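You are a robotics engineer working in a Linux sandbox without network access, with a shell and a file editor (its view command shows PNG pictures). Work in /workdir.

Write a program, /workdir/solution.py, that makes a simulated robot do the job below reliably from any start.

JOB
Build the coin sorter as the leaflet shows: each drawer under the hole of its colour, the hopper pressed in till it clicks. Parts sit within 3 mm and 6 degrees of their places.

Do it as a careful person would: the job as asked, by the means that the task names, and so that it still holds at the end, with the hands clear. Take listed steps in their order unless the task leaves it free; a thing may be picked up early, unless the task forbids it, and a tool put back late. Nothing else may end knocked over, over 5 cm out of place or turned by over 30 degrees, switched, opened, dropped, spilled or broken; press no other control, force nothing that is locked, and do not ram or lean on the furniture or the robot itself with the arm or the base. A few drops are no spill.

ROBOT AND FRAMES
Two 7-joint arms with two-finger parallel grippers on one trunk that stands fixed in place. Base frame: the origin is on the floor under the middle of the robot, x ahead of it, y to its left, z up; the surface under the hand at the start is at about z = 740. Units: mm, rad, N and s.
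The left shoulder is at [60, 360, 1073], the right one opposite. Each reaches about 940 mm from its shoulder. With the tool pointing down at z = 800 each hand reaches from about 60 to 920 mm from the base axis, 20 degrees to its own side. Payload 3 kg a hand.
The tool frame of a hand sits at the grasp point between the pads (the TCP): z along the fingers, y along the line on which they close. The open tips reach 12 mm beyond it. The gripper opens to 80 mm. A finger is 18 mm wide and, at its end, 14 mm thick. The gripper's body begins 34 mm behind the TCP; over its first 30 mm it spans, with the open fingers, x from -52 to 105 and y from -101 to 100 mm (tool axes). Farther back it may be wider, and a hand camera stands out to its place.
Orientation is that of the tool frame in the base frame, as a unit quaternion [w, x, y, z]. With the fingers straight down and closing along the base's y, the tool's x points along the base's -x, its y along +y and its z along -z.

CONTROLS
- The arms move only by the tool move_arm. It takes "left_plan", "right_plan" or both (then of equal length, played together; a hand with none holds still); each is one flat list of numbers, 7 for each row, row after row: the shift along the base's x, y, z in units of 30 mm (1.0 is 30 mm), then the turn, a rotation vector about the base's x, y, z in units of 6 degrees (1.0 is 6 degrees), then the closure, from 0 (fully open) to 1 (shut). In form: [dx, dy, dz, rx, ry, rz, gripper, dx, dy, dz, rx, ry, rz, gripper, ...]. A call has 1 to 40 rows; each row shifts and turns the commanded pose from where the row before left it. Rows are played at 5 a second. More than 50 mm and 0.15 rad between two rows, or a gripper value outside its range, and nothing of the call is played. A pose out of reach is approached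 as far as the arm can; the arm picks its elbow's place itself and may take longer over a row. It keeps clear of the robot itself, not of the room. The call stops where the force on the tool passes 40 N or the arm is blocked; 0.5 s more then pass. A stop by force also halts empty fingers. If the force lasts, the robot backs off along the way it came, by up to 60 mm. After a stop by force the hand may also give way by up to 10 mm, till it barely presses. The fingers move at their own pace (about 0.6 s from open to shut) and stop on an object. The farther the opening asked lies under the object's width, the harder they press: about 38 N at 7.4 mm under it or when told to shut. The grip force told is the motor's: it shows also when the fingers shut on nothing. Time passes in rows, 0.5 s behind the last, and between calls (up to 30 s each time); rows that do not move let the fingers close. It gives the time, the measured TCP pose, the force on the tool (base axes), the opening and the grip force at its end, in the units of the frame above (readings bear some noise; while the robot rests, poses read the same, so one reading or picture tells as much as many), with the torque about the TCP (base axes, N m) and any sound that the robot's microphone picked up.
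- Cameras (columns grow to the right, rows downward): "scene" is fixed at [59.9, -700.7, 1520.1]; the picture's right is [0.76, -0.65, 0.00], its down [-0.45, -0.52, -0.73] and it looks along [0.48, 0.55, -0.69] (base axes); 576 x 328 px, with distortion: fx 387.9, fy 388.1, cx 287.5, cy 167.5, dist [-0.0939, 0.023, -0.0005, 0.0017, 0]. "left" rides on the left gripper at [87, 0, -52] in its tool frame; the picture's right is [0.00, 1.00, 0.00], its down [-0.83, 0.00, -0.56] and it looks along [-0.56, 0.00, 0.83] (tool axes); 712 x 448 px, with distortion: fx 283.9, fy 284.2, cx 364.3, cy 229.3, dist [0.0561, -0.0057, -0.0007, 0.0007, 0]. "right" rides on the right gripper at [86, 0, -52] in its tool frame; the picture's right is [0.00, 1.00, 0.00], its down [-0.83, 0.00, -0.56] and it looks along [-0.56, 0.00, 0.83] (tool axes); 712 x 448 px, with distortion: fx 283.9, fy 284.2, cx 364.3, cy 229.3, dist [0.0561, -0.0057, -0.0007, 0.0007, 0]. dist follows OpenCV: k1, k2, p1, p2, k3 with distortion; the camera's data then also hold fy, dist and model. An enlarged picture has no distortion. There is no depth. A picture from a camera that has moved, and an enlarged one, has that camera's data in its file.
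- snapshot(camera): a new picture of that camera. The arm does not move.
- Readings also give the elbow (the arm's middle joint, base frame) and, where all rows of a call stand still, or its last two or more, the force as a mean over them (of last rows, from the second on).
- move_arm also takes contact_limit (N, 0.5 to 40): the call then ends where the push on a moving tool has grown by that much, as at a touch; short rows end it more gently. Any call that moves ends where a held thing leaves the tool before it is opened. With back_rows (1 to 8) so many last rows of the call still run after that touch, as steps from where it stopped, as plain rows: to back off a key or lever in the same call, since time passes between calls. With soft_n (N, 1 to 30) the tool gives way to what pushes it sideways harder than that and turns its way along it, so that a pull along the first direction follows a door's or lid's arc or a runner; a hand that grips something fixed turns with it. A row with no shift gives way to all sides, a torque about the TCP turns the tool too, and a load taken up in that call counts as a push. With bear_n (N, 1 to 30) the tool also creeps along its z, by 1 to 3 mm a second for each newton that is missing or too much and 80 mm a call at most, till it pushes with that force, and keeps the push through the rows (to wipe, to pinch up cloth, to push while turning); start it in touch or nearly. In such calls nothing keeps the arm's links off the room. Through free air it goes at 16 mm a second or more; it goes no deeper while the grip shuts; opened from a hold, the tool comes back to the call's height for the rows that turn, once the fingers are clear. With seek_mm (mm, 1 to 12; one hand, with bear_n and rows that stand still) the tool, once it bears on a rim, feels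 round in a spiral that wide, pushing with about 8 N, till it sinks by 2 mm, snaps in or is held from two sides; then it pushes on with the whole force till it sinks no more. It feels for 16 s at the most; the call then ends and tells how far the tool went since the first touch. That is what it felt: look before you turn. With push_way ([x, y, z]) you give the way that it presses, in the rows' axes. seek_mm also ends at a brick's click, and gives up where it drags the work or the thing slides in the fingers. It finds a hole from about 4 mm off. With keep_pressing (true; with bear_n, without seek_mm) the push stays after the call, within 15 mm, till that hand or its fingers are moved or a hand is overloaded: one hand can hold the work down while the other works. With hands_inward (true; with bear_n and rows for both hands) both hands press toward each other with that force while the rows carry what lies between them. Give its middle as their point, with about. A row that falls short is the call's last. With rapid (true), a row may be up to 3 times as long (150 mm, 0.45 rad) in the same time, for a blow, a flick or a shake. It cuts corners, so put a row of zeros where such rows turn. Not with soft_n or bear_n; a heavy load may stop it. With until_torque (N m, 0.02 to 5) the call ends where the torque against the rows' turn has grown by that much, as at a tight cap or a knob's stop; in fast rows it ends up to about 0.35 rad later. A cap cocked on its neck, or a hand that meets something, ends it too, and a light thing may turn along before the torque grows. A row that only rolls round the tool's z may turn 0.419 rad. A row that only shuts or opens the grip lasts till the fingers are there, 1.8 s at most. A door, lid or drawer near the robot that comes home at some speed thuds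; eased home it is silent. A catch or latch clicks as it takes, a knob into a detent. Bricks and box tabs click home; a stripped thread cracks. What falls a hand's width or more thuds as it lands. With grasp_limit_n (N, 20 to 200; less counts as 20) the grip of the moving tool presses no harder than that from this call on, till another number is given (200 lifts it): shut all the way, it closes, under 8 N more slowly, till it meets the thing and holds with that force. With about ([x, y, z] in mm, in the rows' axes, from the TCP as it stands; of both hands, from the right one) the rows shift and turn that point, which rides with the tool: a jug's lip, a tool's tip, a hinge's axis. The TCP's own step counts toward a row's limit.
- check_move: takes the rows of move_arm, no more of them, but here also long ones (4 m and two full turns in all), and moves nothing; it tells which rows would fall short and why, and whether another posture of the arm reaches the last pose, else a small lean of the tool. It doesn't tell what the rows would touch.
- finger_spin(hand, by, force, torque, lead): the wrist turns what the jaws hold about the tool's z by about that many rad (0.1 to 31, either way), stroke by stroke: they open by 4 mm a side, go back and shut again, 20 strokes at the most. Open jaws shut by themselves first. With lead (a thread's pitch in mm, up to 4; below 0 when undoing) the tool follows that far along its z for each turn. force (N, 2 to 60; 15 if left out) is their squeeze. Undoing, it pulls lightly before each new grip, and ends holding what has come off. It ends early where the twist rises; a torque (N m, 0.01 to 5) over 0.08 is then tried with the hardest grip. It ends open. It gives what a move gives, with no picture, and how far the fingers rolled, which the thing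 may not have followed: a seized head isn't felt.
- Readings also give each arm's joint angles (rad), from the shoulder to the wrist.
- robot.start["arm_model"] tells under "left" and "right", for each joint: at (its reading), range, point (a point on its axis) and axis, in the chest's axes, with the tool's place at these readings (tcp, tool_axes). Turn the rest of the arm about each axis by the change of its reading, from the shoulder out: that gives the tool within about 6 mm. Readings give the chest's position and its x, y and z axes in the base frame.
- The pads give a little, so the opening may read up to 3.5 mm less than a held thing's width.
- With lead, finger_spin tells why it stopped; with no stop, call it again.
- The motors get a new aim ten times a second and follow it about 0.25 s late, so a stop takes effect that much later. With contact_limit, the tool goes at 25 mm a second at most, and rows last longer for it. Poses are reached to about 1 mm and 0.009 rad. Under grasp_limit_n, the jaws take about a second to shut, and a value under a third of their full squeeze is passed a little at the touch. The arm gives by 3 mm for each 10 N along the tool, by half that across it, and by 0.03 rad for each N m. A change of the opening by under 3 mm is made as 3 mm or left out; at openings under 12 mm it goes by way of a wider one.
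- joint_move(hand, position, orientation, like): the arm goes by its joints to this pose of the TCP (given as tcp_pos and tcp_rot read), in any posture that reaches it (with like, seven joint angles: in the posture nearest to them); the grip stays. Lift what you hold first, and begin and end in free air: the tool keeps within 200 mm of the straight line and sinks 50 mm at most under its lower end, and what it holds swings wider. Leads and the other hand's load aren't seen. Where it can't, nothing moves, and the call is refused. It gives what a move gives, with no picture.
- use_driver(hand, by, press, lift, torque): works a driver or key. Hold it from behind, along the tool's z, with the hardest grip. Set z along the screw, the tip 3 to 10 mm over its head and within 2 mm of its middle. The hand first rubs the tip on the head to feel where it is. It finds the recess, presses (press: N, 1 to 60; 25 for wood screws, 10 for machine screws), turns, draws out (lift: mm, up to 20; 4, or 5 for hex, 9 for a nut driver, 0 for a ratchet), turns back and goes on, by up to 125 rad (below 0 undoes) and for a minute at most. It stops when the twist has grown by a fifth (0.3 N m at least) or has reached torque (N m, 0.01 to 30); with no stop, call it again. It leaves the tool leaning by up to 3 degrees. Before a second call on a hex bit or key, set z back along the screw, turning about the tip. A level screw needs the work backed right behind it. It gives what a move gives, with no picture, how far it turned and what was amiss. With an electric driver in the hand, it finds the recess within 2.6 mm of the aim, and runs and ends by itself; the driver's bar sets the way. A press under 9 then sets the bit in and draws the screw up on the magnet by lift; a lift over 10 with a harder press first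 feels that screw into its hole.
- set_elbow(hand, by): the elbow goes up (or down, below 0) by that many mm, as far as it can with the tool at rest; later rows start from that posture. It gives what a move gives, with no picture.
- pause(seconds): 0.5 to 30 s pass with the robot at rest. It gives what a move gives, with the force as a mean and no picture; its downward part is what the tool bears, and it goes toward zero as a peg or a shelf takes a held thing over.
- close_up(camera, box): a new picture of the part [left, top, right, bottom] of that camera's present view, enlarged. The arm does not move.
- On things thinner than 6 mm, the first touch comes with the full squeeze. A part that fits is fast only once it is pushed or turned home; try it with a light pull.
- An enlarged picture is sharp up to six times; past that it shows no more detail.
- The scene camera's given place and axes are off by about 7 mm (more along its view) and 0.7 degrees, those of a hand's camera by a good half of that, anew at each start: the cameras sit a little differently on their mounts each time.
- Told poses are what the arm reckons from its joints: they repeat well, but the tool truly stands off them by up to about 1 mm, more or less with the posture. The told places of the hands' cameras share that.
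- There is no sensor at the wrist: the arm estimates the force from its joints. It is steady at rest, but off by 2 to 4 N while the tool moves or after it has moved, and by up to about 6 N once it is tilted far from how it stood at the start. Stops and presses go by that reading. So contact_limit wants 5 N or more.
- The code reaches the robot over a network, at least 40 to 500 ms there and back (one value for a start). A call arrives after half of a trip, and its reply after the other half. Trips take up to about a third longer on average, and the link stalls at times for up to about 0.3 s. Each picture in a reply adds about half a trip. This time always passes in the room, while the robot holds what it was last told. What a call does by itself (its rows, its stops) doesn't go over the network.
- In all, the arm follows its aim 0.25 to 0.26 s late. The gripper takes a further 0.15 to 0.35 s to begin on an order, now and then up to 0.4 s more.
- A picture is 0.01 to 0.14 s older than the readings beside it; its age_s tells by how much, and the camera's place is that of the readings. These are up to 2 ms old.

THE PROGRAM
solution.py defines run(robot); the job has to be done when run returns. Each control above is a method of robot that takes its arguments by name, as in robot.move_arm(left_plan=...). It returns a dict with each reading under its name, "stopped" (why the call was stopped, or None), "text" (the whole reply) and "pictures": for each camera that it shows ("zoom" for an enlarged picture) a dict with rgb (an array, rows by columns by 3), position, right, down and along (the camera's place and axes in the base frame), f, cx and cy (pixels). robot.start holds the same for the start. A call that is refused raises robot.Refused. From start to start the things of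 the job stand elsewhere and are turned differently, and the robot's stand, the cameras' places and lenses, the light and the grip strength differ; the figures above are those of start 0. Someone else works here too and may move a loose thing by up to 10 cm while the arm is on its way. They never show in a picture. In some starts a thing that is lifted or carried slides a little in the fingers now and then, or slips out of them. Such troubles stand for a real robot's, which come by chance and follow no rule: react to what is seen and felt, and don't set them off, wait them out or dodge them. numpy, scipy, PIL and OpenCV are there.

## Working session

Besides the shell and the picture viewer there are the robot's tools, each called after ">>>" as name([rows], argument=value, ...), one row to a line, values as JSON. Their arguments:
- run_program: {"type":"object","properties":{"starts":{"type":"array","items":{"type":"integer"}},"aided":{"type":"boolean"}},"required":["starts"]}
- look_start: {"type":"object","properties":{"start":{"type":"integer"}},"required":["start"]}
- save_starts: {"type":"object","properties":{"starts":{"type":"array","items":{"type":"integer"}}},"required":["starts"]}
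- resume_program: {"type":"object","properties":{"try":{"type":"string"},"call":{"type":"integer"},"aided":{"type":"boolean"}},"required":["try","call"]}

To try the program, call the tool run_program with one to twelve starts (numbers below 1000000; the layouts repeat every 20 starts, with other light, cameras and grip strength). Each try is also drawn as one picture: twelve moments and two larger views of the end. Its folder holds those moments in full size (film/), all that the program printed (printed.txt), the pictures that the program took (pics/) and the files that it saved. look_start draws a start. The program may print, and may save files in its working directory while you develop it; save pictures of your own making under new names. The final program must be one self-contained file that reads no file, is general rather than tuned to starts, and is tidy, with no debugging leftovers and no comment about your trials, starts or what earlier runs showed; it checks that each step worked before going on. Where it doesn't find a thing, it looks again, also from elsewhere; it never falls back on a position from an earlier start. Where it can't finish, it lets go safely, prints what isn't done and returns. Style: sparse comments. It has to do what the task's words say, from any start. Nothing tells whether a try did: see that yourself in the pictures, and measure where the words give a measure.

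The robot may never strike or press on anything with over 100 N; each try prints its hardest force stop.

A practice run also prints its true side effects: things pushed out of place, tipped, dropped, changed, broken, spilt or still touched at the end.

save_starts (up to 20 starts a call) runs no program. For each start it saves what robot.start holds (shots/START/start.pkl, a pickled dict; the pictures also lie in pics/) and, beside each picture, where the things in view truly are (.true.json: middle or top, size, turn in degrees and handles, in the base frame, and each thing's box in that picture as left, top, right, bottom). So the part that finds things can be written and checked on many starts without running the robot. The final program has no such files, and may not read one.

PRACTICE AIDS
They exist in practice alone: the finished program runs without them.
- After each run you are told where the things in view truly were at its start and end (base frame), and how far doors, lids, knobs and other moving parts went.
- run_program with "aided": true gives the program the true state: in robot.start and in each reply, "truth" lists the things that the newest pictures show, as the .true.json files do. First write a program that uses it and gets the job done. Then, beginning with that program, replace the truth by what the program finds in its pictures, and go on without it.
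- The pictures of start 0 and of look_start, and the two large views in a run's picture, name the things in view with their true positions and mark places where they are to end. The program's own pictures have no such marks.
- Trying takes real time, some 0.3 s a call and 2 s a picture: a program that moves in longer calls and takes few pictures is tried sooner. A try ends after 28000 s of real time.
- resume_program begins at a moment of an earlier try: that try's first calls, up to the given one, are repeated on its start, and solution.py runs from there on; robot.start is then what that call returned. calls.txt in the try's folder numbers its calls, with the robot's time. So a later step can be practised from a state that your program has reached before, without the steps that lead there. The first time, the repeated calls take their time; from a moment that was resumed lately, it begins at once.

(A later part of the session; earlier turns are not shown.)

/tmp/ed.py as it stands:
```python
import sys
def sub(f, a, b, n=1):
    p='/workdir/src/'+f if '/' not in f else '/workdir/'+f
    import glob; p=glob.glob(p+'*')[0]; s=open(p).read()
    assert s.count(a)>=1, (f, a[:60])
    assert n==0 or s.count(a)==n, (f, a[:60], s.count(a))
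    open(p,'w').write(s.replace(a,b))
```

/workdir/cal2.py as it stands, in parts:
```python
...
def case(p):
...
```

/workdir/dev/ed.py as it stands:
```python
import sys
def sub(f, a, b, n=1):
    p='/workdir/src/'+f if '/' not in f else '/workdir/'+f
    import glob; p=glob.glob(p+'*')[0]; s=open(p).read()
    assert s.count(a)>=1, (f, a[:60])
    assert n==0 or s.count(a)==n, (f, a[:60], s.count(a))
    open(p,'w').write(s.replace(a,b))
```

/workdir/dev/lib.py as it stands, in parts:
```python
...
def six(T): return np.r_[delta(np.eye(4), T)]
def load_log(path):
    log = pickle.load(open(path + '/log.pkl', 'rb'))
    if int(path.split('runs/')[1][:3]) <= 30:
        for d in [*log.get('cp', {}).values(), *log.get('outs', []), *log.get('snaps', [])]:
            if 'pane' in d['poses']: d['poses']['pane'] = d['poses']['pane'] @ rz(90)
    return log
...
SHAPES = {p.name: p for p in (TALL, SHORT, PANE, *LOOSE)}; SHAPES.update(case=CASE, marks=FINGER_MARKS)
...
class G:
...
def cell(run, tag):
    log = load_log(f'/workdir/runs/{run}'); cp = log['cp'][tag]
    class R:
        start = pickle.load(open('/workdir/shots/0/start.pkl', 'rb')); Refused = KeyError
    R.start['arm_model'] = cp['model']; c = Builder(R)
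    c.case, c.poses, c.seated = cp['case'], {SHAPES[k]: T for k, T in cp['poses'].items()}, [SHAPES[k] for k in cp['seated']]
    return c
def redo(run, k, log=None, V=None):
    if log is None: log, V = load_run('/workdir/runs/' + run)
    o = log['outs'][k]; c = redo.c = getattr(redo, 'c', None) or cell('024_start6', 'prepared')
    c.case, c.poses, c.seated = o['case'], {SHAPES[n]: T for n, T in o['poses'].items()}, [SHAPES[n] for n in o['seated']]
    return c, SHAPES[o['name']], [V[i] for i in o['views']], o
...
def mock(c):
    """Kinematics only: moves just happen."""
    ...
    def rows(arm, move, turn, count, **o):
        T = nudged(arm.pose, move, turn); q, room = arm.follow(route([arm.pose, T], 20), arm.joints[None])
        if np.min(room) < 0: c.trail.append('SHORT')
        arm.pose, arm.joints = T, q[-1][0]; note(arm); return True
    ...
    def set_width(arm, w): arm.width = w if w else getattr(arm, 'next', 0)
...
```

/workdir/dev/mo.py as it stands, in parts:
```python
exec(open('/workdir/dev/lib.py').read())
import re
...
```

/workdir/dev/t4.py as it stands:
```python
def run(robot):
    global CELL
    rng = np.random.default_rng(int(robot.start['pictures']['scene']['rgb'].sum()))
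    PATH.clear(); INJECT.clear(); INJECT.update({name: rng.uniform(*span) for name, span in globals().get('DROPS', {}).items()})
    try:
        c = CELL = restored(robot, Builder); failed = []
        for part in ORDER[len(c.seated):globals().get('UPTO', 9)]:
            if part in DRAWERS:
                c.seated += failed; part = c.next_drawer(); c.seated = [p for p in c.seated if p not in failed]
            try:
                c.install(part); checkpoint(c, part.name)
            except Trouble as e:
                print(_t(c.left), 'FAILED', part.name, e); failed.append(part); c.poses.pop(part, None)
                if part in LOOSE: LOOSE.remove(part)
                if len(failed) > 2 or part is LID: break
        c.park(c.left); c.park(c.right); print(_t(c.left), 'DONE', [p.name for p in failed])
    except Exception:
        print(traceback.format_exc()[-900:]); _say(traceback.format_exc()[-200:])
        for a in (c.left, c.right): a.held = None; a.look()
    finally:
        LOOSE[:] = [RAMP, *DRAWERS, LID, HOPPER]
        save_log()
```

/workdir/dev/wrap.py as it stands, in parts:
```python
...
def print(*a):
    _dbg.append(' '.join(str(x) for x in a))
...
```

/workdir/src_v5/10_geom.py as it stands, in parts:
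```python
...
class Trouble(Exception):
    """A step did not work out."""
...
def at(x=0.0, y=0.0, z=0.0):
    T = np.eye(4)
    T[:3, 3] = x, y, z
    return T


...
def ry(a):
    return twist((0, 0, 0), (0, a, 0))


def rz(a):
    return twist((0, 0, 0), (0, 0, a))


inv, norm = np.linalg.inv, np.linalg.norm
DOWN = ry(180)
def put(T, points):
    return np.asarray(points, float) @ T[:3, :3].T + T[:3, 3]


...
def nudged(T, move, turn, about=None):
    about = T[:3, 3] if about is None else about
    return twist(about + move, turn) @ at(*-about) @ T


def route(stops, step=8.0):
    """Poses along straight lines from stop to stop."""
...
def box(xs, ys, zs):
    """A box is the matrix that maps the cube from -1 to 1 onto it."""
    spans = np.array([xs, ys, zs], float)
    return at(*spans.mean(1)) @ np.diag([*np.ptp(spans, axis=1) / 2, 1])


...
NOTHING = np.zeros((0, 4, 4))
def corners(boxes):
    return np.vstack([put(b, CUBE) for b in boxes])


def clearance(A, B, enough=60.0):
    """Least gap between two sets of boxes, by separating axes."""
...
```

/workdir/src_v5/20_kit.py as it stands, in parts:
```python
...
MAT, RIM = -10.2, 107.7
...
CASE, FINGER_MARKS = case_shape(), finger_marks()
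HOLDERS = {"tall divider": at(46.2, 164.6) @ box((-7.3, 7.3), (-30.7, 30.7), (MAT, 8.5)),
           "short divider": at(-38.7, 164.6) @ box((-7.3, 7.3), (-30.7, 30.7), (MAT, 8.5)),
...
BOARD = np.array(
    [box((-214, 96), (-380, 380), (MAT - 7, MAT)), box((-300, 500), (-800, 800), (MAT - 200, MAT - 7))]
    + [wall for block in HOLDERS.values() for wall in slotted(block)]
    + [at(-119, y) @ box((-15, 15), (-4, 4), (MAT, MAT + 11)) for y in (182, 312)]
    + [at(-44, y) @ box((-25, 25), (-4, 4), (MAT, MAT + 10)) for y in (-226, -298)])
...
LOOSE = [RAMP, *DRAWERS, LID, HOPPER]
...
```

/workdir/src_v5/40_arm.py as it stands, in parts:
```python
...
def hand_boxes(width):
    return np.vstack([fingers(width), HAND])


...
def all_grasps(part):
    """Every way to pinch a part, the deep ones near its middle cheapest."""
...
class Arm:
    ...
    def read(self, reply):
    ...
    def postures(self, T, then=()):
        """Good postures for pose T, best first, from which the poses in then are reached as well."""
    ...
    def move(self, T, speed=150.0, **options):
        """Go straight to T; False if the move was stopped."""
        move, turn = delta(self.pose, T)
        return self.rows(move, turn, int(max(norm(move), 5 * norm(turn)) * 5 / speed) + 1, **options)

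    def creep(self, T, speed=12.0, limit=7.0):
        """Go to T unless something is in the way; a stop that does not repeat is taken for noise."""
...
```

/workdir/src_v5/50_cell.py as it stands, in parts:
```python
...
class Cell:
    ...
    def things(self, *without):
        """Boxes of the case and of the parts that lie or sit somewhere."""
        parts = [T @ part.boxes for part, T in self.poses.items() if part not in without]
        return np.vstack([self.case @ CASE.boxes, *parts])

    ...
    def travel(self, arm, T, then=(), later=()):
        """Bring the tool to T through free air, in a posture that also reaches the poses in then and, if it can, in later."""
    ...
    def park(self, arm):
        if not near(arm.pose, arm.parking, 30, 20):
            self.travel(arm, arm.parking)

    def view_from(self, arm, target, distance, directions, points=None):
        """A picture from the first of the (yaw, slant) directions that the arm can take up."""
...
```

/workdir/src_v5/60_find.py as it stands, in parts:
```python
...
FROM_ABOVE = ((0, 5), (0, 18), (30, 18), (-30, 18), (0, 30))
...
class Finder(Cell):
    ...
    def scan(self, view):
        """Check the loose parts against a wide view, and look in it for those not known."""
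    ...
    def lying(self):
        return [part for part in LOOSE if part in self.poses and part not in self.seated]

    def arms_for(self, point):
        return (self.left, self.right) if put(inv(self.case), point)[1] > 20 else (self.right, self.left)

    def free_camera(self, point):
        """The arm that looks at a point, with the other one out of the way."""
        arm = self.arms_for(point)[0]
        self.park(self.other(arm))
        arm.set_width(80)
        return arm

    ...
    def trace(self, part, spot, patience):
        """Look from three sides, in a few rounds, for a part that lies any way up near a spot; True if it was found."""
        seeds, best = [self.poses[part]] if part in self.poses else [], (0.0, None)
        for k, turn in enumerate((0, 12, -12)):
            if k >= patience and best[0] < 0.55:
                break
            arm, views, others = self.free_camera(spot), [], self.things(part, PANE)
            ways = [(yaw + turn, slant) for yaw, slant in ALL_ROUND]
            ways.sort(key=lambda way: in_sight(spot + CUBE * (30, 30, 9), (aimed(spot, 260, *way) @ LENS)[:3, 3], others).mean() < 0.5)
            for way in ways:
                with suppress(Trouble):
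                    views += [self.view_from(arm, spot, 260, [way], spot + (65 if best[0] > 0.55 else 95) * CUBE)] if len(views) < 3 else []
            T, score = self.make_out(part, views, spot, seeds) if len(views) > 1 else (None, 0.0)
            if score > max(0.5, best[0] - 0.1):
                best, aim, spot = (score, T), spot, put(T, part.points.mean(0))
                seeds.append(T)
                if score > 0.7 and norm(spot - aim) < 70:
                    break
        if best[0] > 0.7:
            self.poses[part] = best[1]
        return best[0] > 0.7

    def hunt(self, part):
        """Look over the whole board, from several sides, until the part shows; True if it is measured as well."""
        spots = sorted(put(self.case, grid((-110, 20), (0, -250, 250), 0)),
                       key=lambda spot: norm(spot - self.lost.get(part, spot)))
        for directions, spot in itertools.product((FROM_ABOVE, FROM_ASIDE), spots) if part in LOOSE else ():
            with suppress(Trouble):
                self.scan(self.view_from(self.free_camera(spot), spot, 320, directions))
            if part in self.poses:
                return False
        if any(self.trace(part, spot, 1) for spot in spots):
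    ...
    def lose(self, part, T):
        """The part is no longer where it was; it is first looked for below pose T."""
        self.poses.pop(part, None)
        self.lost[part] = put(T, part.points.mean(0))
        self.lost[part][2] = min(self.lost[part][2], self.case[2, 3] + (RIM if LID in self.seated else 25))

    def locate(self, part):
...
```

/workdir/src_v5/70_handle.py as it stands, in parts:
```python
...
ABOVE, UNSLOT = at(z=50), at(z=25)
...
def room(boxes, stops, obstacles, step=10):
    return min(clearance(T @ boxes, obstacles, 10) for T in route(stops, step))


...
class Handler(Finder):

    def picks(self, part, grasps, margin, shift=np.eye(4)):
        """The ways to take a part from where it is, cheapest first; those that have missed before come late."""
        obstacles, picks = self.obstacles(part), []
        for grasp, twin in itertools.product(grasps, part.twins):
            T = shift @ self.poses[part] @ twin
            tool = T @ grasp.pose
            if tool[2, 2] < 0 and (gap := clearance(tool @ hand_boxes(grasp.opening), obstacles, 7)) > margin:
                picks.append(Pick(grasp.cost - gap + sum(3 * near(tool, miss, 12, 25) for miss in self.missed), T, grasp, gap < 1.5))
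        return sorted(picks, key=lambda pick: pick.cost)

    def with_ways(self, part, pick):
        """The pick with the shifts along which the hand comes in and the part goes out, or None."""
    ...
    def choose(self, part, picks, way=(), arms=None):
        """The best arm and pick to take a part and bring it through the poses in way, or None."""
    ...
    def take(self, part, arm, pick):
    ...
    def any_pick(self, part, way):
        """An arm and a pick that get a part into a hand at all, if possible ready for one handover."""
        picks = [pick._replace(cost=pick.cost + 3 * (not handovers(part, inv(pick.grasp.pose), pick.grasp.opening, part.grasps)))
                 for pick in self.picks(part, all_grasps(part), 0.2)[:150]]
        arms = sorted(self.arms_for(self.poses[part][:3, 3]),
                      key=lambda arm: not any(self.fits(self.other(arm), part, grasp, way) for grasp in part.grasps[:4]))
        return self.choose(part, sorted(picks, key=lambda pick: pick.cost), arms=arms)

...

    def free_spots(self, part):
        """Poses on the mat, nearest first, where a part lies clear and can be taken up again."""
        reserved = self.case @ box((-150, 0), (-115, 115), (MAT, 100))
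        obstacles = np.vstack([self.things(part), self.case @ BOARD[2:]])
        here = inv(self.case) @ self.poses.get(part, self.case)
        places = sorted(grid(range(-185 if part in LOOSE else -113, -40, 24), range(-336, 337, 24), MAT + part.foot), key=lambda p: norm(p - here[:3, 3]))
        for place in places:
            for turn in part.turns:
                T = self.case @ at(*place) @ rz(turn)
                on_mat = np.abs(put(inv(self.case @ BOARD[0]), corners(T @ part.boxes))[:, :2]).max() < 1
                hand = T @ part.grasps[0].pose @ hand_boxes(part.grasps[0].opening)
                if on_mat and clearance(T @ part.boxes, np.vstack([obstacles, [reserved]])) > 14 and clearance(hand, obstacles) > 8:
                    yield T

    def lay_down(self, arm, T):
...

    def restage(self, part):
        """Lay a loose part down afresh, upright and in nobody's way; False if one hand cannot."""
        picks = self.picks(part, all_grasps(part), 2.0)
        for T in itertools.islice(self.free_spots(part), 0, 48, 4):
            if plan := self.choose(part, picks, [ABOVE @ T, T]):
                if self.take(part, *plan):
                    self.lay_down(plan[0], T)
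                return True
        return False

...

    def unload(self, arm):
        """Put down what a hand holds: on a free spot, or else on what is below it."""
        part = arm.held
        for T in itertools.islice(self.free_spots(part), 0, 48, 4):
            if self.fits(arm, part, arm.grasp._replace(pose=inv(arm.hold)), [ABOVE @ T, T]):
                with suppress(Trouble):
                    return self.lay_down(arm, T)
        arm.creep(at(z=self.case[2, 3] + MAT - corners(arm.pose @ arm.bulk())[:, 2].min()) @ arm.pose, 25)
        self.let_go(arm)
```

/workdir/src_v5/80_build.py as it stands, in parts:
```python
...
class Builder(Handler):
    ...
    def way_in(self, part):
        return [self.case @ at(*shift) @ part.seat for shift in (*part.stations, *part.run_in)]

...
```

View /workdir/runs/041_start209/film.png

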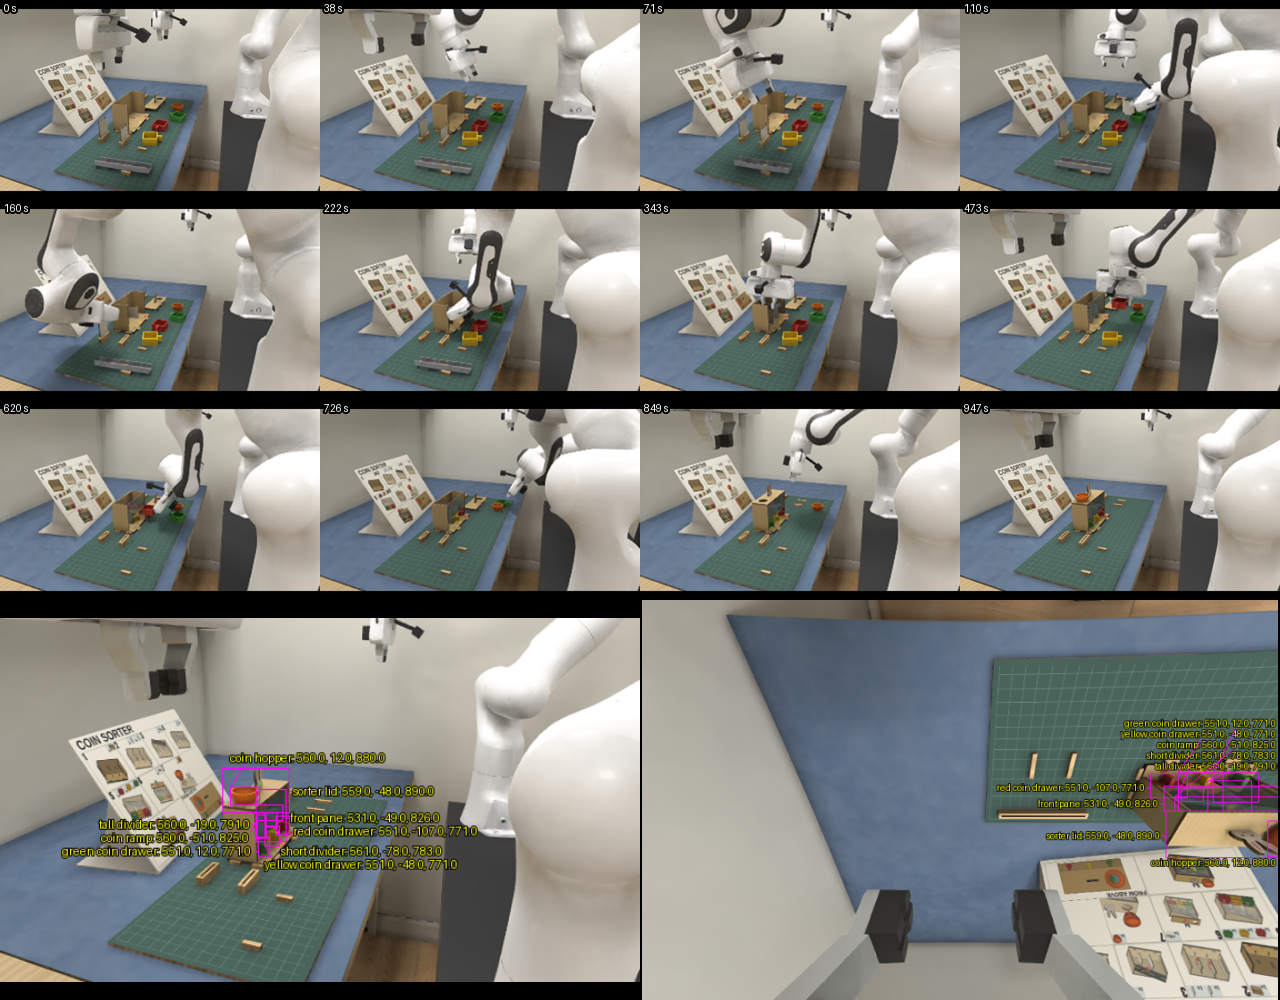

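```bash
cd /workdir; ./ev 037_start183 5000 | sed -n '/DROP swing tall\|drop (swing) tall/,$p' | grep -E "mo |RAKE|MISHAP|FAILED|grip" | cut -c1-120 | head -40; echo; ./ev 037_start189 5000 | sed -n '/drop.*pane\|DROP.*pane/,$p' | grep -E "mo |RAKE|MISHAP|FAILED|grip" | cut -c1-120 | head -30
```

```text
t663 MISHAP the pane slipped out of the hand v 82
 mo pane [-70.,-1.,9.],[0.97,-0.01,-0.25] 0.78 v [83,84,85]
RAKED pane
 mo pane [-69.,-35.,-4.],[0.99,-0.03,0.16] 0.93 v [86,87,88]
RAKED pane
 mo pane [-70.,-78.,-4.],[-0.99,0.01,-0.16] 0.89 v [89,90,91]
RAKED pane
 mo pane [-72.,-36.,-5.],[-0.99,-0.01,-0.16] 0.93 v [92,93,94]
RAKED pane
 mo pane [-72.,8.,-4.],[-0.99,0,-0.16] 0.84 v [95,96,97]
RAKED pane
 mo pane [-72.,-35.,-5.],[0.99,0,0.15] 0.89 v [98,99,100]
RAKED pane
 mo pane [-72.,-113.,-4.],[0.99,0,0.15] 0.92 v [101,102,103]
RAKED pane
 mo pane [-87.,-138.,-10.],[1,0.06,-0.] 0.82 v [104,105,106]
RAKED pane
 mo pane [-130.,-162.,-10.],[-0.81,-0.59,0.] 0.79 v [107,108,109]
 mo pane [-130.,-162.,-10.],[-0.81,-0.59,-0.] 0.84 v [110,111,112]
RAKED pane
 mo pane [-171.,-88.,-10.],[0.81,0.59,0.] 0.86 v [113,114,115]
RAKED pane
t960 MISHAP the pane could not be taken v 115
 mo pane [-171.,-45.,-10.],[-0.81,-0.58,-0.] 0.9 v [116,117,118]
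RAKED pane
 mo pane [-171.,-9.,-10.],[0.82,0.57,0.] 0.88 v [119,120,121]
RAKED pane
 mo pane [-151.,-44.,-10.],[0.82,0.58,0.] 0.93 v [122,123,124]
RAKED pane
 mo pane [-172.,-4.,-10.],[0.82,0.58,0.] 0.91 v [125,126,127]
```

```bash
cd /workdir; grep -E "make_out|RAKE|MISHAP|FAILED|^t[0-9]+ grip" runs/037_start183/dbg.txt | sed -n 7,30p | cut -c1-130; cat > /tmp/a.py <<'E'
exec(open('/workdir/dev/lib.py').read())
for run,name,js in (('037_start183','tall divider',(0,1,2)),('037_start189','pane',(0,1,2,7,8,10,12))):
    log=load_log('/workdir/runs/'+run); outs=[o for o in log['outs'] if o['name']==name]
    c=cell(run,'prepared')
    for j in js:
        o=outs[j]; part=SHAPES[name]
        c.case,c.poses,c.seated=o['case'],{SHAPES[n]:T for n,T in o['poses'].items()},[SHAPES[n] for n in o['seated']]
        c.poses[part]=o['T']
        if j==0: print(c.case[:2,3],{p.name:six(inv(c.case)@T)[[0,1,5]].round(0) for p,T in c.poses.items()})
        t=time.time(); P=c.picks(part,all_grasps(part),0.2); W=[p for p in P[:150] if c.with_ways(part,p)]
        print(name,j,put(inv(c.case)@o['T'],part.points.mean(0)).round(0),'picks',len(P),'ways',len(W),'plan',bool(c.any_pick(part,c.way_in(part))), 'low',corners(inv(c.case)@o['T']@part.boxes)[:,2].min().round(1), round(time.time()-t,1))
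E
python3 /tmp/a.py
```

```text
t287 grip tall divider left True 3.6 [-19.   0. -17. -95.   0. 153.] [ 0.  0. 50.] [ 0.  0. 25.] 
t302 MISHAP the tall divider slipped out of the hand v 38
  make_out tall divider (array([-79., 137., -10.]), array([ 0.23, -0.97,  0.  ])) 0.89 v [39, 40, 41]
RAKED tall divider
  make_out tall divider (array([-100.,   98.,   -9.]), array([ 0.22, -0.97, -0.  ])) 0.91 v [42, 43, 44]
RAKED tall divider
  make_out tall divider (array([-92., 130.,  -9.]), array([ 0.39, -0.92, -0.  ])) 0.94 v [45, 46, 47]
RAKED tall divider
  make_out tall divider (array([-90.,  93.,  -9.]), array([ 0.38, -0.92,  0.  ])) 0.9 v [48, 49, 50]
RAKED tall divider
  make_out tall divider (array([-90., 129.,  -9.]), array([ 0.38, -0.92, -0.  ])) 0.89 v [51, 52, 53]
RAKED tall divider
  make_out tall divider (array([-100.,  129.,   -9.]), array([ 0.2 , -0.98, -0.  ])) 0.96 v [54, 55, 56]
RAKED tall divider
  make_out tall divider (array([-95., 130.,  -9.]), array([ 0.29, -0.96, -0.01])) 0.9 v [57, 58, 59]
RAKED tall divider
  make_out tall divider (array([-109.,  129.,  -10.]), array([-0.  , -1.  , -0.01])) 0.92 v [60, 61, 62]
RAKED tall divider
  make_out tall divider (array([-108.,  129.,  -10.]), array([ 0.01, -1.  , -0.  ])) 0.91 v [63, 64, 65]
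RAKED tall divider
  make_out tall divider (array([-128.,   91.,   -9.]), array([ 0.01, -1.  ,  0.  ])) 0.79 v [66, 67, 68]
RAKED tall divider
t756 MISHAP the tall divider could not be taken v 68
  make_out tall divider (array([-88.,  90.,  -9.]), array([ 0.02, -1.  , -0.  ])) 0.91 v [69, 70, 71]
[696.35 -48.8 ] {'pane': array([  66., -262.,   90.]), 'green drawer': array([-220.,   23.,  -71.]), 'red drawer': array([-108.,   -0., -177.]), 'lid': array([ -30., -245.,   -9.]), 'hopper': array([-173., -252.,    2.]), 'ramp': array([-73., 261., -26.]), 'yellow drawer': array([-163.,  121.,  -86.]), 'short divider': array([ 13., -30.,  -0.]), 'tall divider': array([-70.,  98.,  11.])}
tall divider 0 [-79. 137. -10.] picks 0 ways 0 plan False low -12.2 0.9
tall divider 1 [-100.   98.   -9.] picks 0 ways 0 plan False low -12.0 0.6
tall divider 2 [-92. 130.  -9.] picks 0 ways 0 plan False low -11.5 0.6
[546.75 -49.34] {'green drawer': array([-184.,  -91.,  165.]), 'red drawer': array([-132.,   14.,  -94.]), 'lid': array([ -21., -244.,  178.]), 'hopper': array([-157., -197.,   -2.]), 'yellow drawer': array([-126.,  127.,   15.]), 'short divider': array([ 13., -30.,  -0.]), 'tall divider': array([13., 30., -0.]), 'ramp': array([ 13.,   2., -89.]), 'pane': array([-34.,  -1.,  61.])}
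pane 0 [-70.  -1.   9.] picks 0 ways 0 plan False low -1.7 1.5
pane 1 [-69. -35.  -4.] picks 0 ways 0 plan False low -11.9 1.3
pane 2 [-70. -78.  -4.] picks 0 ways 0 plan False low -12.0 1.2
pane 7 [ -87. -138.  -10.] picks 0 ways 0 plan False low -11.3 1.2
pane 8 [-130. -162.  -10.] picks 0 ways 0 plan False low -11.2 1.2
pane 10 [-171.  -88.  -10.] picks 0 ways 0 plan False low -11.4 1.1
pane 12 [-171.   -9.  -10.] picks 0 ways 0 plan False low -12.1 1.1
```

```bash
cd /workdir; python3 - <<'E'
exec(open('/workdir/dev/ed.py').read())
sub('60','''        if best[0] > 0.7:
            self.poses[part] = best[1]
        return best[0] > 0.7
''','''        if best[0] > 0.7:
            heights = corners(inv(self.case) @ best[1] @ part.boxes)[:, 2]
            level = min((MAT - 7, MAT, 0), key=lambda level: abs(heights.mean() - 2 - level))
            flat = np.ptp(heights) < 9 and abs(heights.mean() - 2 - level) < 4
            self.poses[part] = self.laid_flat(part, best[1], level) if flat else best[1]
        return best[0] > 0.7

    def laid_flat(self, part, T, level):
        """Pose T of a sheet, let down flat on a level."""
        turn = Rotation.align_vectors([(0, 0, np.copysign(1, T[2, 1]))], [T[:3, 1]])[0].as_rotvec(degrees=True)
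        T = nudged(T, np.zeros(3), turn, put(T, part.points.mean(0)))
        return at(z=self.case[2, 3] + level - corners(T @ part.boxes)[:, 2].min()) @ T
''')
sub('70','''    def picks(self, part, grasps, margin, shift=np.eye(4)):
        """The ways to take a part from where it is, cheapest first; those that have missed before come late."""
        obstacles, picks = self.obstacles(part), []
        for grasp, twin in itertools.product(grasps, part.twins):
            T = shift @ self.poses[part] @ twin
''','''    def picks(self, part, grasps, margin, pose=None, without=()):
        """The ways to take a part from where it is, cheapest first; those that have missed before come late."""
        obstacles, picks = self.obstacles(part, *without), []
        for grasp, twin in itertools.product(grasps, part.twins):
            T = (self.poses[part] if pose is None else pose) @ twin
''')
s=open('src/70_handle.py').read()
a=s.index('    def restage(self'); b=s.index('    def unload(self')
s=s[:a]+'''    def restage(self, part, needed=NOTHING):
        """Lay a loose part down afresh, upright and off the needed room; False if one hand cannot."""
        picks = self.picks(part, all_grasps(part), 2.0)
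        for T in itertools.islice(self.free_spots(part, needed), 0, 48, 4):
            if plan := self.choose(part, picks, [ABOVE @ T, T]):
                if self.take(part, *plan):
                    self.lay_down(plan[0], T)
                return True
        return False

    def slides(self, part, without=()):
        """Clear shifts of a part along the mat, those to the most open places first."""
        T, obstacles = self.poses[part], self.obstacles(part, *without)
        upright = np.vstack([self.things(part, *without), self.case @ BOARD[2:]])
        middle, least = put(T, part.points.mean(0)), min(clearance(T @ part.boxes, obstacles), 0) - 2
        shifts = [at(*self.case[:3, :3] @ put(rz(turn), (length, 0, 0))) for turn in range(0, 360, 30) for length in (45, 85, 125)]
        shifts = [shift for shift in shifts if room(part.boxes, [T, shift @ T], obstacles) > least
                  and (np.abs(put(inv(self.case) @ shift, middle)[:2] + (20, 0)) < (155, 370)).all()]
        return sorted(shifts, key=lambda shift: norm(shift[:3, 3]) / 2 - sum(
            clearance(np.array([at(*p) @ box(*[(-1, 1)] * 3)]), upright, 70) for p in corners(shift @ T @ part.boxes[:1])))

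    def freeing_slides(self, part, without=()):
        """Slides after which a part can be gripped, each with the room that all this needs."""
        start = self.poses[part]
        for shift in self.slides(part, without):
            T = shift @ start
            if part not in LOOSE and abs(T[2, 1]) > 0.8:
                flat = self.laid_flat(part, T, MAT)
                T = flat if clearance(flat @ part.boxes, self.obstacles(part, *without)) > -1 else T
            for pick in self.picks(part, all_grasps(part), 0.2, T, without)[:1]:
                hand = pick.pose @ pick.grasp.pose @ hand_boxes(pick.grasp.opening)
                yield shift, np.vstack([hand, *(P @ part.boxes for P in route([start, T], 25))])

    def drags(self, part, shifts):
        """Poses of the shut fingertips on a part, each with one of the shifts, best first."""
        T, obstacles, hand, options = self.poses[part], self.obstacles(part), hand_boxes(0), []
        points, middle = put(T, np.vstack([points for points, _, _ in part.sites])), put(T, part.points.mean(0))
        for rank, shift in enumerate(shifts):
            for point, yaw, tilt in itertools.product(points, range(0, 360, 30), (0, 30, 45, 56)):
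                tool = at(*point) @ at(z=2) @ rz(yaw) @ ry(tilt) @ DOWN @ at(9 * (tilt > 0), 0, -12)
                if clearance(tool @ hand, obstacles, 3) > 2 and room(hand, [at(z=40) @ tool, tool, shift @ tool], obstacles) > 2:
                    aside = norm(np.cross(point - middle, shift[:3, 3])) / norm(shift[:3, 3])
                    options.append((8 * rank + aside + norm(point - middle) / 4 + tilt / 10 + abs(yaw - 180) / 60, tool, shift))
        return [option[1:] for option in sorted(options, key=lambda option: option[0])]

    def drag(self, part, shifts):
        """Draw a part along by one of the shifts; False if the fingertips cannot get at it."""
        for tool, shift in self.drags(part, shifts)[:40]:
            for arm in self.arms_for(tool[:3, 3]):
                if arm.postures(at(z=40) @ tool, [tool, shift @ tool]):
                    self.park(self.other(arm))
                    arm.set_width(0)
                    self.travel(arm, at(z=40) @ tool, [tool, shift @ tool])
                    arm.creep(at(z=-4) @ tool, 20, 5.0)
                    arm.rows(shift[:3, 3], np.zeros(3), int(norm(shift[:3, 3]) / 4) + 8, bear_n=5, push_way=[0, 0, -1])
                    arm.move(ABOVE @ arm.pose, 60)
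                    self.lose(part, shift @ self.poses[part])
                    return True
        return False

    def rake(self, part):
        """One step toward freeing a part that cannot be gripped: draw it out, or first move a neighbour."""
        if self.drag(part, [shift for shift, _ in itertools.islice(self.freeing_slides(part), 3)]):
            return
        neighbours = [other for other in self.lying() if other is not part]
        options = [([other for other in neighbours if clearance(self.poses[other] @ other.boxes, needed) < 12], needed)
                   for _, needed in itertools.islice(self.freeing_slides(part, neighbours), 8)]
        for blockers, needed in sorted(options, key=lambda option: len(option[0]))[:3]:
            for other in blockers:
                self.locate(other)
                if self.restage(other, needed):
                    return
        if not self.drag(part, self.slides(part)[:3]):
            raise Trouble(f"the {part.name} cannot be got at")

'''+s[b:]
open('src/70_handle.py','w').write(s)
sub('70','def free_spots(self, part):','def free_spots(self, part, needed=NOTHING):')
sub('70','np.vstack([self.things(part), self.case @ BOARD[2:]])\n        here','np.vstack([self.things(part), self.case @ BOARD[2:], needed])\n        here')
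E
cat > /tmp/a.py <<'E'
exec(open('/workdir/dev/lib.py').read())
for run,name,js in (('037_start183','tall divider',(0,1,2)),('037_start189','pane',(0,1,2,7,8,10,12))):
    log=load_log('/workdir/runs/'+run); outs=[o for o in log['outs'] if o['name']==name]
    for j in js:
        c=mock(cell(run,'prepared'))
        o=outs[j]; part=SHAPES[name]
        c.case,c.poses,c.seated=o['case'],{SHAPES[n]:T for n,T in o['poses'].items()},[SHAPES[n] for n in o['seated']]
        def put_down(T):
            h=corners(inv(c.case)@T@part.boxes)[:,2]
            F=c.laid_flat(part,T,MAT)
            c.poses[part]=F if abs(T[2,1])>.8 and clearance(F@part.boxes,c.obstacles(part))>-1 else T
        put_down(o['T']); c.lose=lambda p,T:(put_down(T), print('   dragged to',put(inv(c.case)@T,part.points.mean(0)).round(0)))
        ld=c.lay_down; c.lay_down=lambda a,T:(print('   laid',a.held.name,six(inv(c.case)@T)[[0,1,5]].round(0)),ld(a,T))
        print(name,j,put(inv(c.case)@o['T'],part.points.mean(0)).round(0)); t=time.time()
        for a in (c.left,c.right): c.park(a)
        for k in range(6):
            if c.any_pick(part,c.way_in(part)): print('   pick!',round(time.time()-t)); break
            try: c.rake(part)
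            except Trouble as e: print('   ',e); break
E
python3 /tmp/a.py
```

```text
tall divider 0 [-79. 137. -10.]
   laid yellow drawer [-65. 336. -45.]
   dragged to [-153.   94.   -8.]
   pick! 7
tall divider 1 [-100.   98.   -9.]
   laid yellow drawer [-65. 336. -45.]
   pick! 3
tall divider 2 [-92. 130.  -9.]
   dragged to [-92.  85.  -8.]
   pick! 2
pane 0 [-70.  -1.   9.]
   dragged to [-70. -46.   9.]
   pick! 5
pane 1 [-69. -35.  -4.]
   dragged to [-69. -80.  -4.]
   dragged to [-69. -35.  -4.]
   dragged to [-69. -80.  -4.]
   dragged to [-69. -35.  -4.]
   dragged to [-69. -80.  -4.]
   dragged to [-69. -35.  -4.]
pane 2 [-70. -78.  -4.]
   dragged to [-70. -33.  -4.]
   dragged to [-70.  12.  -4.]
   dragged to [-70. -33.  -4.]
   dragged to [-70.  12.  -4.]
   dragged to [-70. -33.  -4.]
   dragged to [-70.  12.  -4.]
pane 7 [ -87. -138.  -10.]
   dragged to [ -87. -223.  -10.]
   dragged to [ -87. -348.  -10.]
   pick! 28
pane 8 [-130. -162.  -10.]
   dragged to [-172.  -88.  -10.]
   dragged to [-172.  -43.  -10.]
   dragged to [-172.    2.  -10.]
   dragged to [-172.   47.  -10.]
   dragged to [-172.  -38.  -10.]
   dragged to [-172.   47.  -10.]
pane 10 [-171.  -88.  -10.]
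   dragged to [-171.  -43.  -10.]
   dragged to [-171.    2.  -10.]
   dragged to [-171.  -43.  -10.]
   dragged to [-171.    2.  -10.]
   dragged to [-171.  -43.  -10.]
   dragged to [-171.    2.  -10.]
pane 12 [-171.   -9.  -10.]
   dragged to [-148.  -48.  -10.]
   dragged to [-171.   -9.  -10.]
   dragged to [-148.  -48.  -10.]
   dragged to [-171.   -9.  -10.]
   dragged to [-148.  -48.  -10.]
   dragged to [-171.   -9.  -10.]
```

```bash
cd /workdir; cat > /tmp/a.py <<'E'
exec(open('/workdir/dev/lib.py').read())
for run,name,js in (('037_start189','pane',(1,8,10)),):
    log=load_log('/workdir/runs/'+run); outs=[o for o in log['outs'] if o['name']==name]
    for j in js:
        c=mock(cell(run,'prepared'))
        o=outs[j]; part=SHAPES[name]
        c.case,c.poses,c.seated=o['case'],{SHAPES[n]:T for n,T in o['poses'].items()},[SHAPES[n] for n in o['seated']]
        T=o['T'];F=c.laid_flat(part,T,MAT)
        c.poses[part]=F if abs(T[2,1])>.8 and clearance(F@part.boxes,c.obstacles(part))>-1 else T
        print(j,{p.name:six(inv(c.case)@T)[[0,1,5]].round(0) for p,T in c.poses.items() if p not in c.seated})
        nb=c.lying()
        print(' slides',len(c.slides(part)),len(c.slides(part,nb)))
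        print(' free',[s[:2,3].round(0) for s,_ in c.freeing_slides(part)])
        for s,needed in itertools.islice(c.freeing_slides(part,nb),8):
            bl=[o for o in nb if clearance(c.poses[o]@o.boxes,needed)<12]
            print('  ',s[:2,3].round(0),[(b.name,len(list(c.free_spots(b,needed))),len(c.picks(b,all_grasps(b),2.0))) for b in bl])
        P=c.picks(part,all_grasps(part),-5); print(len(P),[(round(p.grasp.cost-p.cost,1),p.grasp.width) for p in P[:6]])
E
python3 /tmp/a.py
```

```text
1 {'green drawer': array([-184.,  -91.,  165.]), 'red drawer': array([-132.,   14.,  -94.]), 'lid': array([ -21., -244.,  178.]), 'hopper': array([-157., -197.,   -2.]), 'yellow drawer': array([-126.,  127.,   15.]), 'pane': array([-32., -36., -74.])}
 slides 3 16
 free []
0 []
8 {'green drawer': array([-184.,  -91.,  165.]), 'red drawer': array([-132.,   14.,  -94.]), 'lid': array([ -21., -244.,  178.]), 'hopper': array([-157., -197.,   -2.]), 'yellow drawer': array([-126.,  127.,   15.]), 'pane': array([-160., -184.,   95.])}
 slides 21 28
 free []
96 [(np.float64(-1.8), 75), (np.float64(-1.8), 75), (np.float64(-1.8), 75), (np.float64(-1.8), 75), (np.float64(-1.8), 75), (np.float64(-1.8), 75)]
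10 {'green drawer': array([-184.,  -91.,  165.]), 'red drawer': array([-132.,   14.,  -94.]), 'lid': array([ -21., -244.,  178.]), 'hopper': array([-157., -197.,   -2.]), 'yellow drawer': array([-126.,  127.,   15.]), 'pane': array([-140.,  -66.,  -42.])}
 slides 19 21
 free []
120 [(np.float64(-1.2), 75), (np.float64(-1.2), 75), (np.float64(-1.2), 75), (np.float64(-1.2), 75), (np.float64(-1.2), 75), (np.float64(-1.2), 75)]
```

```bash
cd /workdir; python3 - <<'E'
exec(open('/workdir/dev/ed.py').read())
sub('60','self.case[2, 3] + level - corners(T @ part.boxes)','self.case[2, 3] + level + 0.4 - corners(T @ part.boxes)')
sub('70','''        middle, least = put(T, part.points.mean(0)), min(clearance(T @ part.boxes, obstacles), 0) - 2
''','''        gaps = np.array([clearance(T @ part.boxes, obstacle[None], 5) for obstacle in obstacles])
        middle, least = put(T, part.points.mean(0)), min(gaps.min(), 0) - 2
''')
sub('70','''        shifts = [shift for shift in shifts if room(part.boxes, [T, shift @ T], obstacles) > least
                  and (np.abs(put(inv(self.case) @ shift, middle)[:2] + (20, 0)) < (155, 370)).all()]
''','''        shifts = [shift for shift in shifts if (np.abs(put(inv(self.case) @ shift, middle)[:2] + (20, 0)) < (155, 370)).all()
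                  and room(part.boxes, [T, shift @ T], obstacles) > least and room(part.boxes, [T, shift @ T], obstacles[gaps > 4]) > 3]
''')
E
cat > /tmp/rk.py <<'E'
exec(open('/workdir/dev/lib.py').read())
for run,name,js in (('037_start189','pane',(0,1,2,7,12)),('037_start183','tall divider',(0,1,2))):
    log=load_log('/workdir/runs/'+run); outs=[o for o in log['outs'] if o['name']==name]
    for j in js:
        c=mock(cell(run,'prepared'))
        o=outs[j]; part=SHAPES[name]
        c.case,c.poses,c.seated=o['case'],{SHAPES[n]:T for n,T in o['poses'].items()},[SHAPES[n] for n in o['seated']]
        def put_down(T):
            F=c.laid_flat(part,T,MAT)
            c.poses[part]=F if abs(T[2,1])>.8 and clearance(F@part.boxes,np.vstack([c.case@CASE.boxes,c.case@BOARD]))>-1 else T
        put_down(o['T']); c.lose=lambda p,T:(put_down(T), print('   dragged to',put(inv(c.case)@T,part.points.mean(0)).round(0)))
        ld=c.lay_down; c.lay_down=lambda a,T:(print('   laid',a.held.name,six(inv(c.case)@T)[[0,1,5]].round(0)),ld(a,T))
        print(name,j,put(inv(c.case)@o['T'],part.points.mean(0)).round(0)); t=time.time()
        for a in (c.left,c.right): c.park(a)
        for k in range(6):
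            if c.any_pick(part,c.way_in(part)): print('   pick!',round(time.time()-t)); break
            try: c.rake(part)
            except Trouble as e: print('   ',e); break
E
python3 /tmp/rk.py
```

```text
pane 0 [-70.  -1.   9.]
   dragged to [-70. -46.   9.]
   pick! 6
pane 1 [-69. -35.  -4.]
   laid green drawer [-113. -264.   45.]
   laid red drawer [-137.  240.   -0.]
   dragged to [-154.  -35.   -4.]
   pick! 21
pane 2 [-70. -78.  -4.]
   laid green drawer [-113. -264.   45.]
   laid red drawer [-137.  240.   -0.]
   dragged to [-144.  -36.   -4.]
   pick! 16
pane 7 [ -87. -138.  -10.]
   laid green drawer [-161. -288.   45.]
   laid hopper [-161.  216.   45.]
   dragged to [-172. -138.  -10.]
   pick! 14
pane 12 [-171.   -9.  -10.]
   dragged to [-148.  -48.   -8.]
   dragged to [-171.   -9.   -8.]
   dragged to [-148.  -48.   -8.]
   dragged to [-171.   -9.   -8.]
   dragged to [-148.  -48.   -8.]
   dragged to [-171.   -9.   -8.]
tall divider 0 [-79. 137. -10.]
   laid yellow drawer [-65. 336. -45.]
   dragged to [-153.   94.   -8.]
   pick! 7
tall divider 1 [-100.   98.   -9.]
   laid yellow drawer [-65. 336. -45.]
   pick! 4
tall divider 2 [-92. 130.  -9.]
   dragged to [-92.  85.  -8.]
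   pick! 2
```

```bash
cd /workdir; python3 - <<'E'
exec(open('/workdir/dev/ed.py').read())
sub('70','''        if self.drag(part, [shift for shift, _ in''','''        middle = put(self.poses[part], part.points.mean(0))
        self.scan(self.view_from(self.free_camera(middle), middle, 300, FROM_ABOVE))
        if part not in self.poses or self.drag(part, [shift for shift, _ in''')
E
cat > /tmp/cfg.py <<'E'
DROPS = {'short divider': (15, 380), 'tall divider': (15, 380), 'pane': (150, 560)}
UPTO = 4
E
./mk /tmp/cfg.py dev/t4.py
```

```text
(no output)
```

>>> run_program(starts=[229,223,221,236])

```text
start 229: the program ran to its end; ended at 1222 s after 703 calls; force stops 1, the hardest at 40 N; side effects: none; picture: runs/042_start229/film.png
truly, at the start (base frame, mm): tall divider middle [593.0, 116.0, 792.0], turned -90.0 degrees; short divider middle [508.0, 116.0, 784.0], turned -90.0 degrees; coin ramp middle [448.0, 248.0, 759.0], turned 5.0 degrees; front pane middle [613.0, -311.0, 786.0], turned -90.0 degrees; yellow coin drawer middle [413.0, 76.0, 761.0], turned -74.0 degrees; red coin drawer middle [417.0, -27.0, 761.0], turned 176.0 degrees; green coin drawer middle [371.0, -141.0, 761.0], turned 74.0 degrees; sorter lid middle [520.0, -289.0, 782.0], turned 89.0 degrees; coin hopper middle [390.0, -246.0, 762.0], turned -119.0 degrees; sorter case middle [547.0, -49.0, 806.0], turned -90.0 degrees; sorter kit board middle [488.0, -49.0, 753.0], turned -90.0 degrees; sorter leaflet middle [827.0, -67.0, 873.0], turned -81.0 degrees
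truly, at the end (base frame, mm): tall divider middle [519.0, -35.0, 791.0], turned 0.0 degrees; short divider middle [519.0, -95.0, 783.0], turned 0.0 degrees; coin ramp middle [519.0, -67.0, 825.0], turned -90.0 degrees; front pane middle [448.0, 168.0, 784.0], turned 180.0 degrees; yellow coin drawer middle [406.0, 16.0, 761.0], turned -72.0 degrees; red coin drawer middle [375.0, -46.0, 761.0], turned 176.0 degrees; green coin drawer middle [331.0, -162.0, 761.0], turned 75.0 degrees; sorter lid middle [481.0, -307.0, 782.0], turned 89.0 degrees; coin hopper middle [351.0, -266.0, 762.0], turned -119.0 degrees

start 223: the program ran to its end; ended at 1002 s after 613 calls; force stops 1, the hardest at 40 N; side effects: none; picture: runs/042_start223/film.png
truly, at the start (base frame, mm): tall divider middle [743.0, 116.0, 792.0], turned -90.0 degrees; short divider middle [658.0, 116.0, 784.0], turned -90.0 degrees; coin ramp middle [622.0, 212.0, 754.0], turned -26.0 degrees; front pane middle [763.0, -311.0, 786.0], turned -90.0 degrees; yellow coin drawer middle [532.0, 81.0, 761.0], turned -176.0 degrees; red coin drawer middle [597.0, -49.0, 761.0], turned 94.0 degrees; green coin drawer middle [471.0, -18.0, 759.0], turned -161.0 degrees; sorter lid middle [668.0, -294.0, 782.0], turned -99.0 degrees; coin hopper middle [524.0, -301.0, 762.0], turned -82.0 degrees; sorter case middle [697.0, -49.0, 806.0], turned -90.0 degrees; sorter kit board middle [638.0, -49.0, 753.0], turned -90.0 degrees
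truly, at the end (base frame, mm): tall divider middle [710.0, -19.0, 791.0], turned 0.0 degrees; short divider middle [709.0, -78.0, 783.0], turned -180.0 degrees; coin ramp middle [709.0, -49.0, 826.0], turned -90.0 degrees; front pane middle [680.0, -48.0, 826.0], turned -90.0 degrees; yellow coin drawer middle [626.0, 294.0, 761.0], turned -135.0 degrees; red coin drawer middle [596.0, -49.0, 761.0], turned 94.0 degrees; green coin drawer middle [471.0, -18.0, 759.0], turned -161.0 degrees; sorter lid middle [668.0, -294.0, 782.0], turned -99.0 degrees; coin hopper middle [524.0, -301.0, 762.0], turned -82.0 degrees

start 221: the program ran to its end; ended at 901 s after 583 calls; force stops 0; side effects: none; picture: runs/042_start221/film.png
truly, at the start (base frame, mm): tall divider middle [793.0, 116.0, 792.0], turned -90.0 degrees; short divider middle [708.0, 116.0, 784.0], turned -90.0 degrees; coin ramp middle [594.0, 147.0, 762.0], turned -16.0 degrees; front pane middle [813.0, -311.0, 786.0], turned -90.0 degrees; yellow coin drawer middle [604.0, 39.0, 761.0], turned -16.0 degrees; red coin drawer middle [584.0, -49.0, 761.0], turned -90.0 degrees; green coin drawer middle [584.0, -129.0, 761.0], turned -90.0 degrees; sorter lid middle [703.0, -311.0, 782.0], turned -90.0 degrees; coin hopper middle [560.0, -204.0, 762.0], turned -180.0 degrees; sorter case middle [747.0, -49.0, 806.0], turned -90.0 degrees; sorter kit board middle [688.0, -49.0, 753.0], turned -90.0 degrees
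truly, at the end (base frame, mm): tall divider middle [758.0, -19.0, 791.0], turned 0.0 degrees; short divider middle [758.0, -78.0, 783.0], turned 1.0 degrees; coin ramp middle [757.0, -51.0, 825.0], turned -90.0 degrees; front pane middle [729.0, -49.0, 826.0], turned 90.0 degrees; yellow coin drawer middle [573.0, 191.0, 761.0], turned -89.0 degrees; red coin drawer middle [672.0, 221.0, 761.0], turned -134.0 degrees; green coin drawer middle [601.0, -271.0, 761.0], turned -45.0 degrees; sorter lid middle [703.0, -311.0, 782.0], turned -90.0 degrees; coin hopper middle [559.0, -204.0, 762.0], turned -180.0 degrees

start 236: the program ran to its end; ended at 920 s after 498 calls; force stops 0; side effects: none; picture: runs/042_start236/film.png
truly, at the start (base frame, mm): tall divider middle [643.0, 16.0, 792.0], turned -90.0 degrees; short divider middle [558.0, 16.0, 784.0], turned -90.0 degrees; coin ramp middle [529.0, 104.0, 754.0], turned -19.0 degrees; front pane middle [663.0, -411.0, 786.0], turned -90.0 degrees; yellow coin drawer middle [489.0, -19.0, 761.0], turned 49.0 degrees; red coin drawer middle [458.0, -154.0, 761.0], turned 179.0 degrees; green coin drawer middle [379.0, -257.0, 761.0], turned 164.0 degrees; sorter lid middle [554.0, -411.0, 782.0], turned -90.0 degrees; coin hopper middle [477.0, -358.0, 762.0], turned 90.0 degrees; sorter case middle [597.0, -149.0, 806.0], turned -90.0 degrees; sorter kit board middle [538.0, -149.0, 753.0], turned -90.0 degrees; sorter leaflet middle [832.0, -98.0, 873.0], turned -90.0 degrees
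truly, at the end (base frame, mm): tall divider middle [610.0, -120.0, 791.0], turned 1.0 degrees; short divider middle [610.0, -179.0, 783.0], turned 0.0 degrees; coin ramp middle [610.0, -151.0, 825.0], turned -90.0 degrees; front pane middle [581.0, -150.0, 826.0], turned 90.0 degrees; yellow coin drawer middle [489.0, -19.0, 761.0], turned 49.0 degrees; red coin drawer middle [451.0, 90.0, 761.0], turned -90.0 degrees; green coin drawer middle [379.0, -257.0, 760.0], turned 165.0 degrees; sorter lid middle [553.0, -411.0, 782.0], turned -90.0 degrees; coin hopper middle [477.0, -358.0, 762.0], turned 90.0 degrees
```

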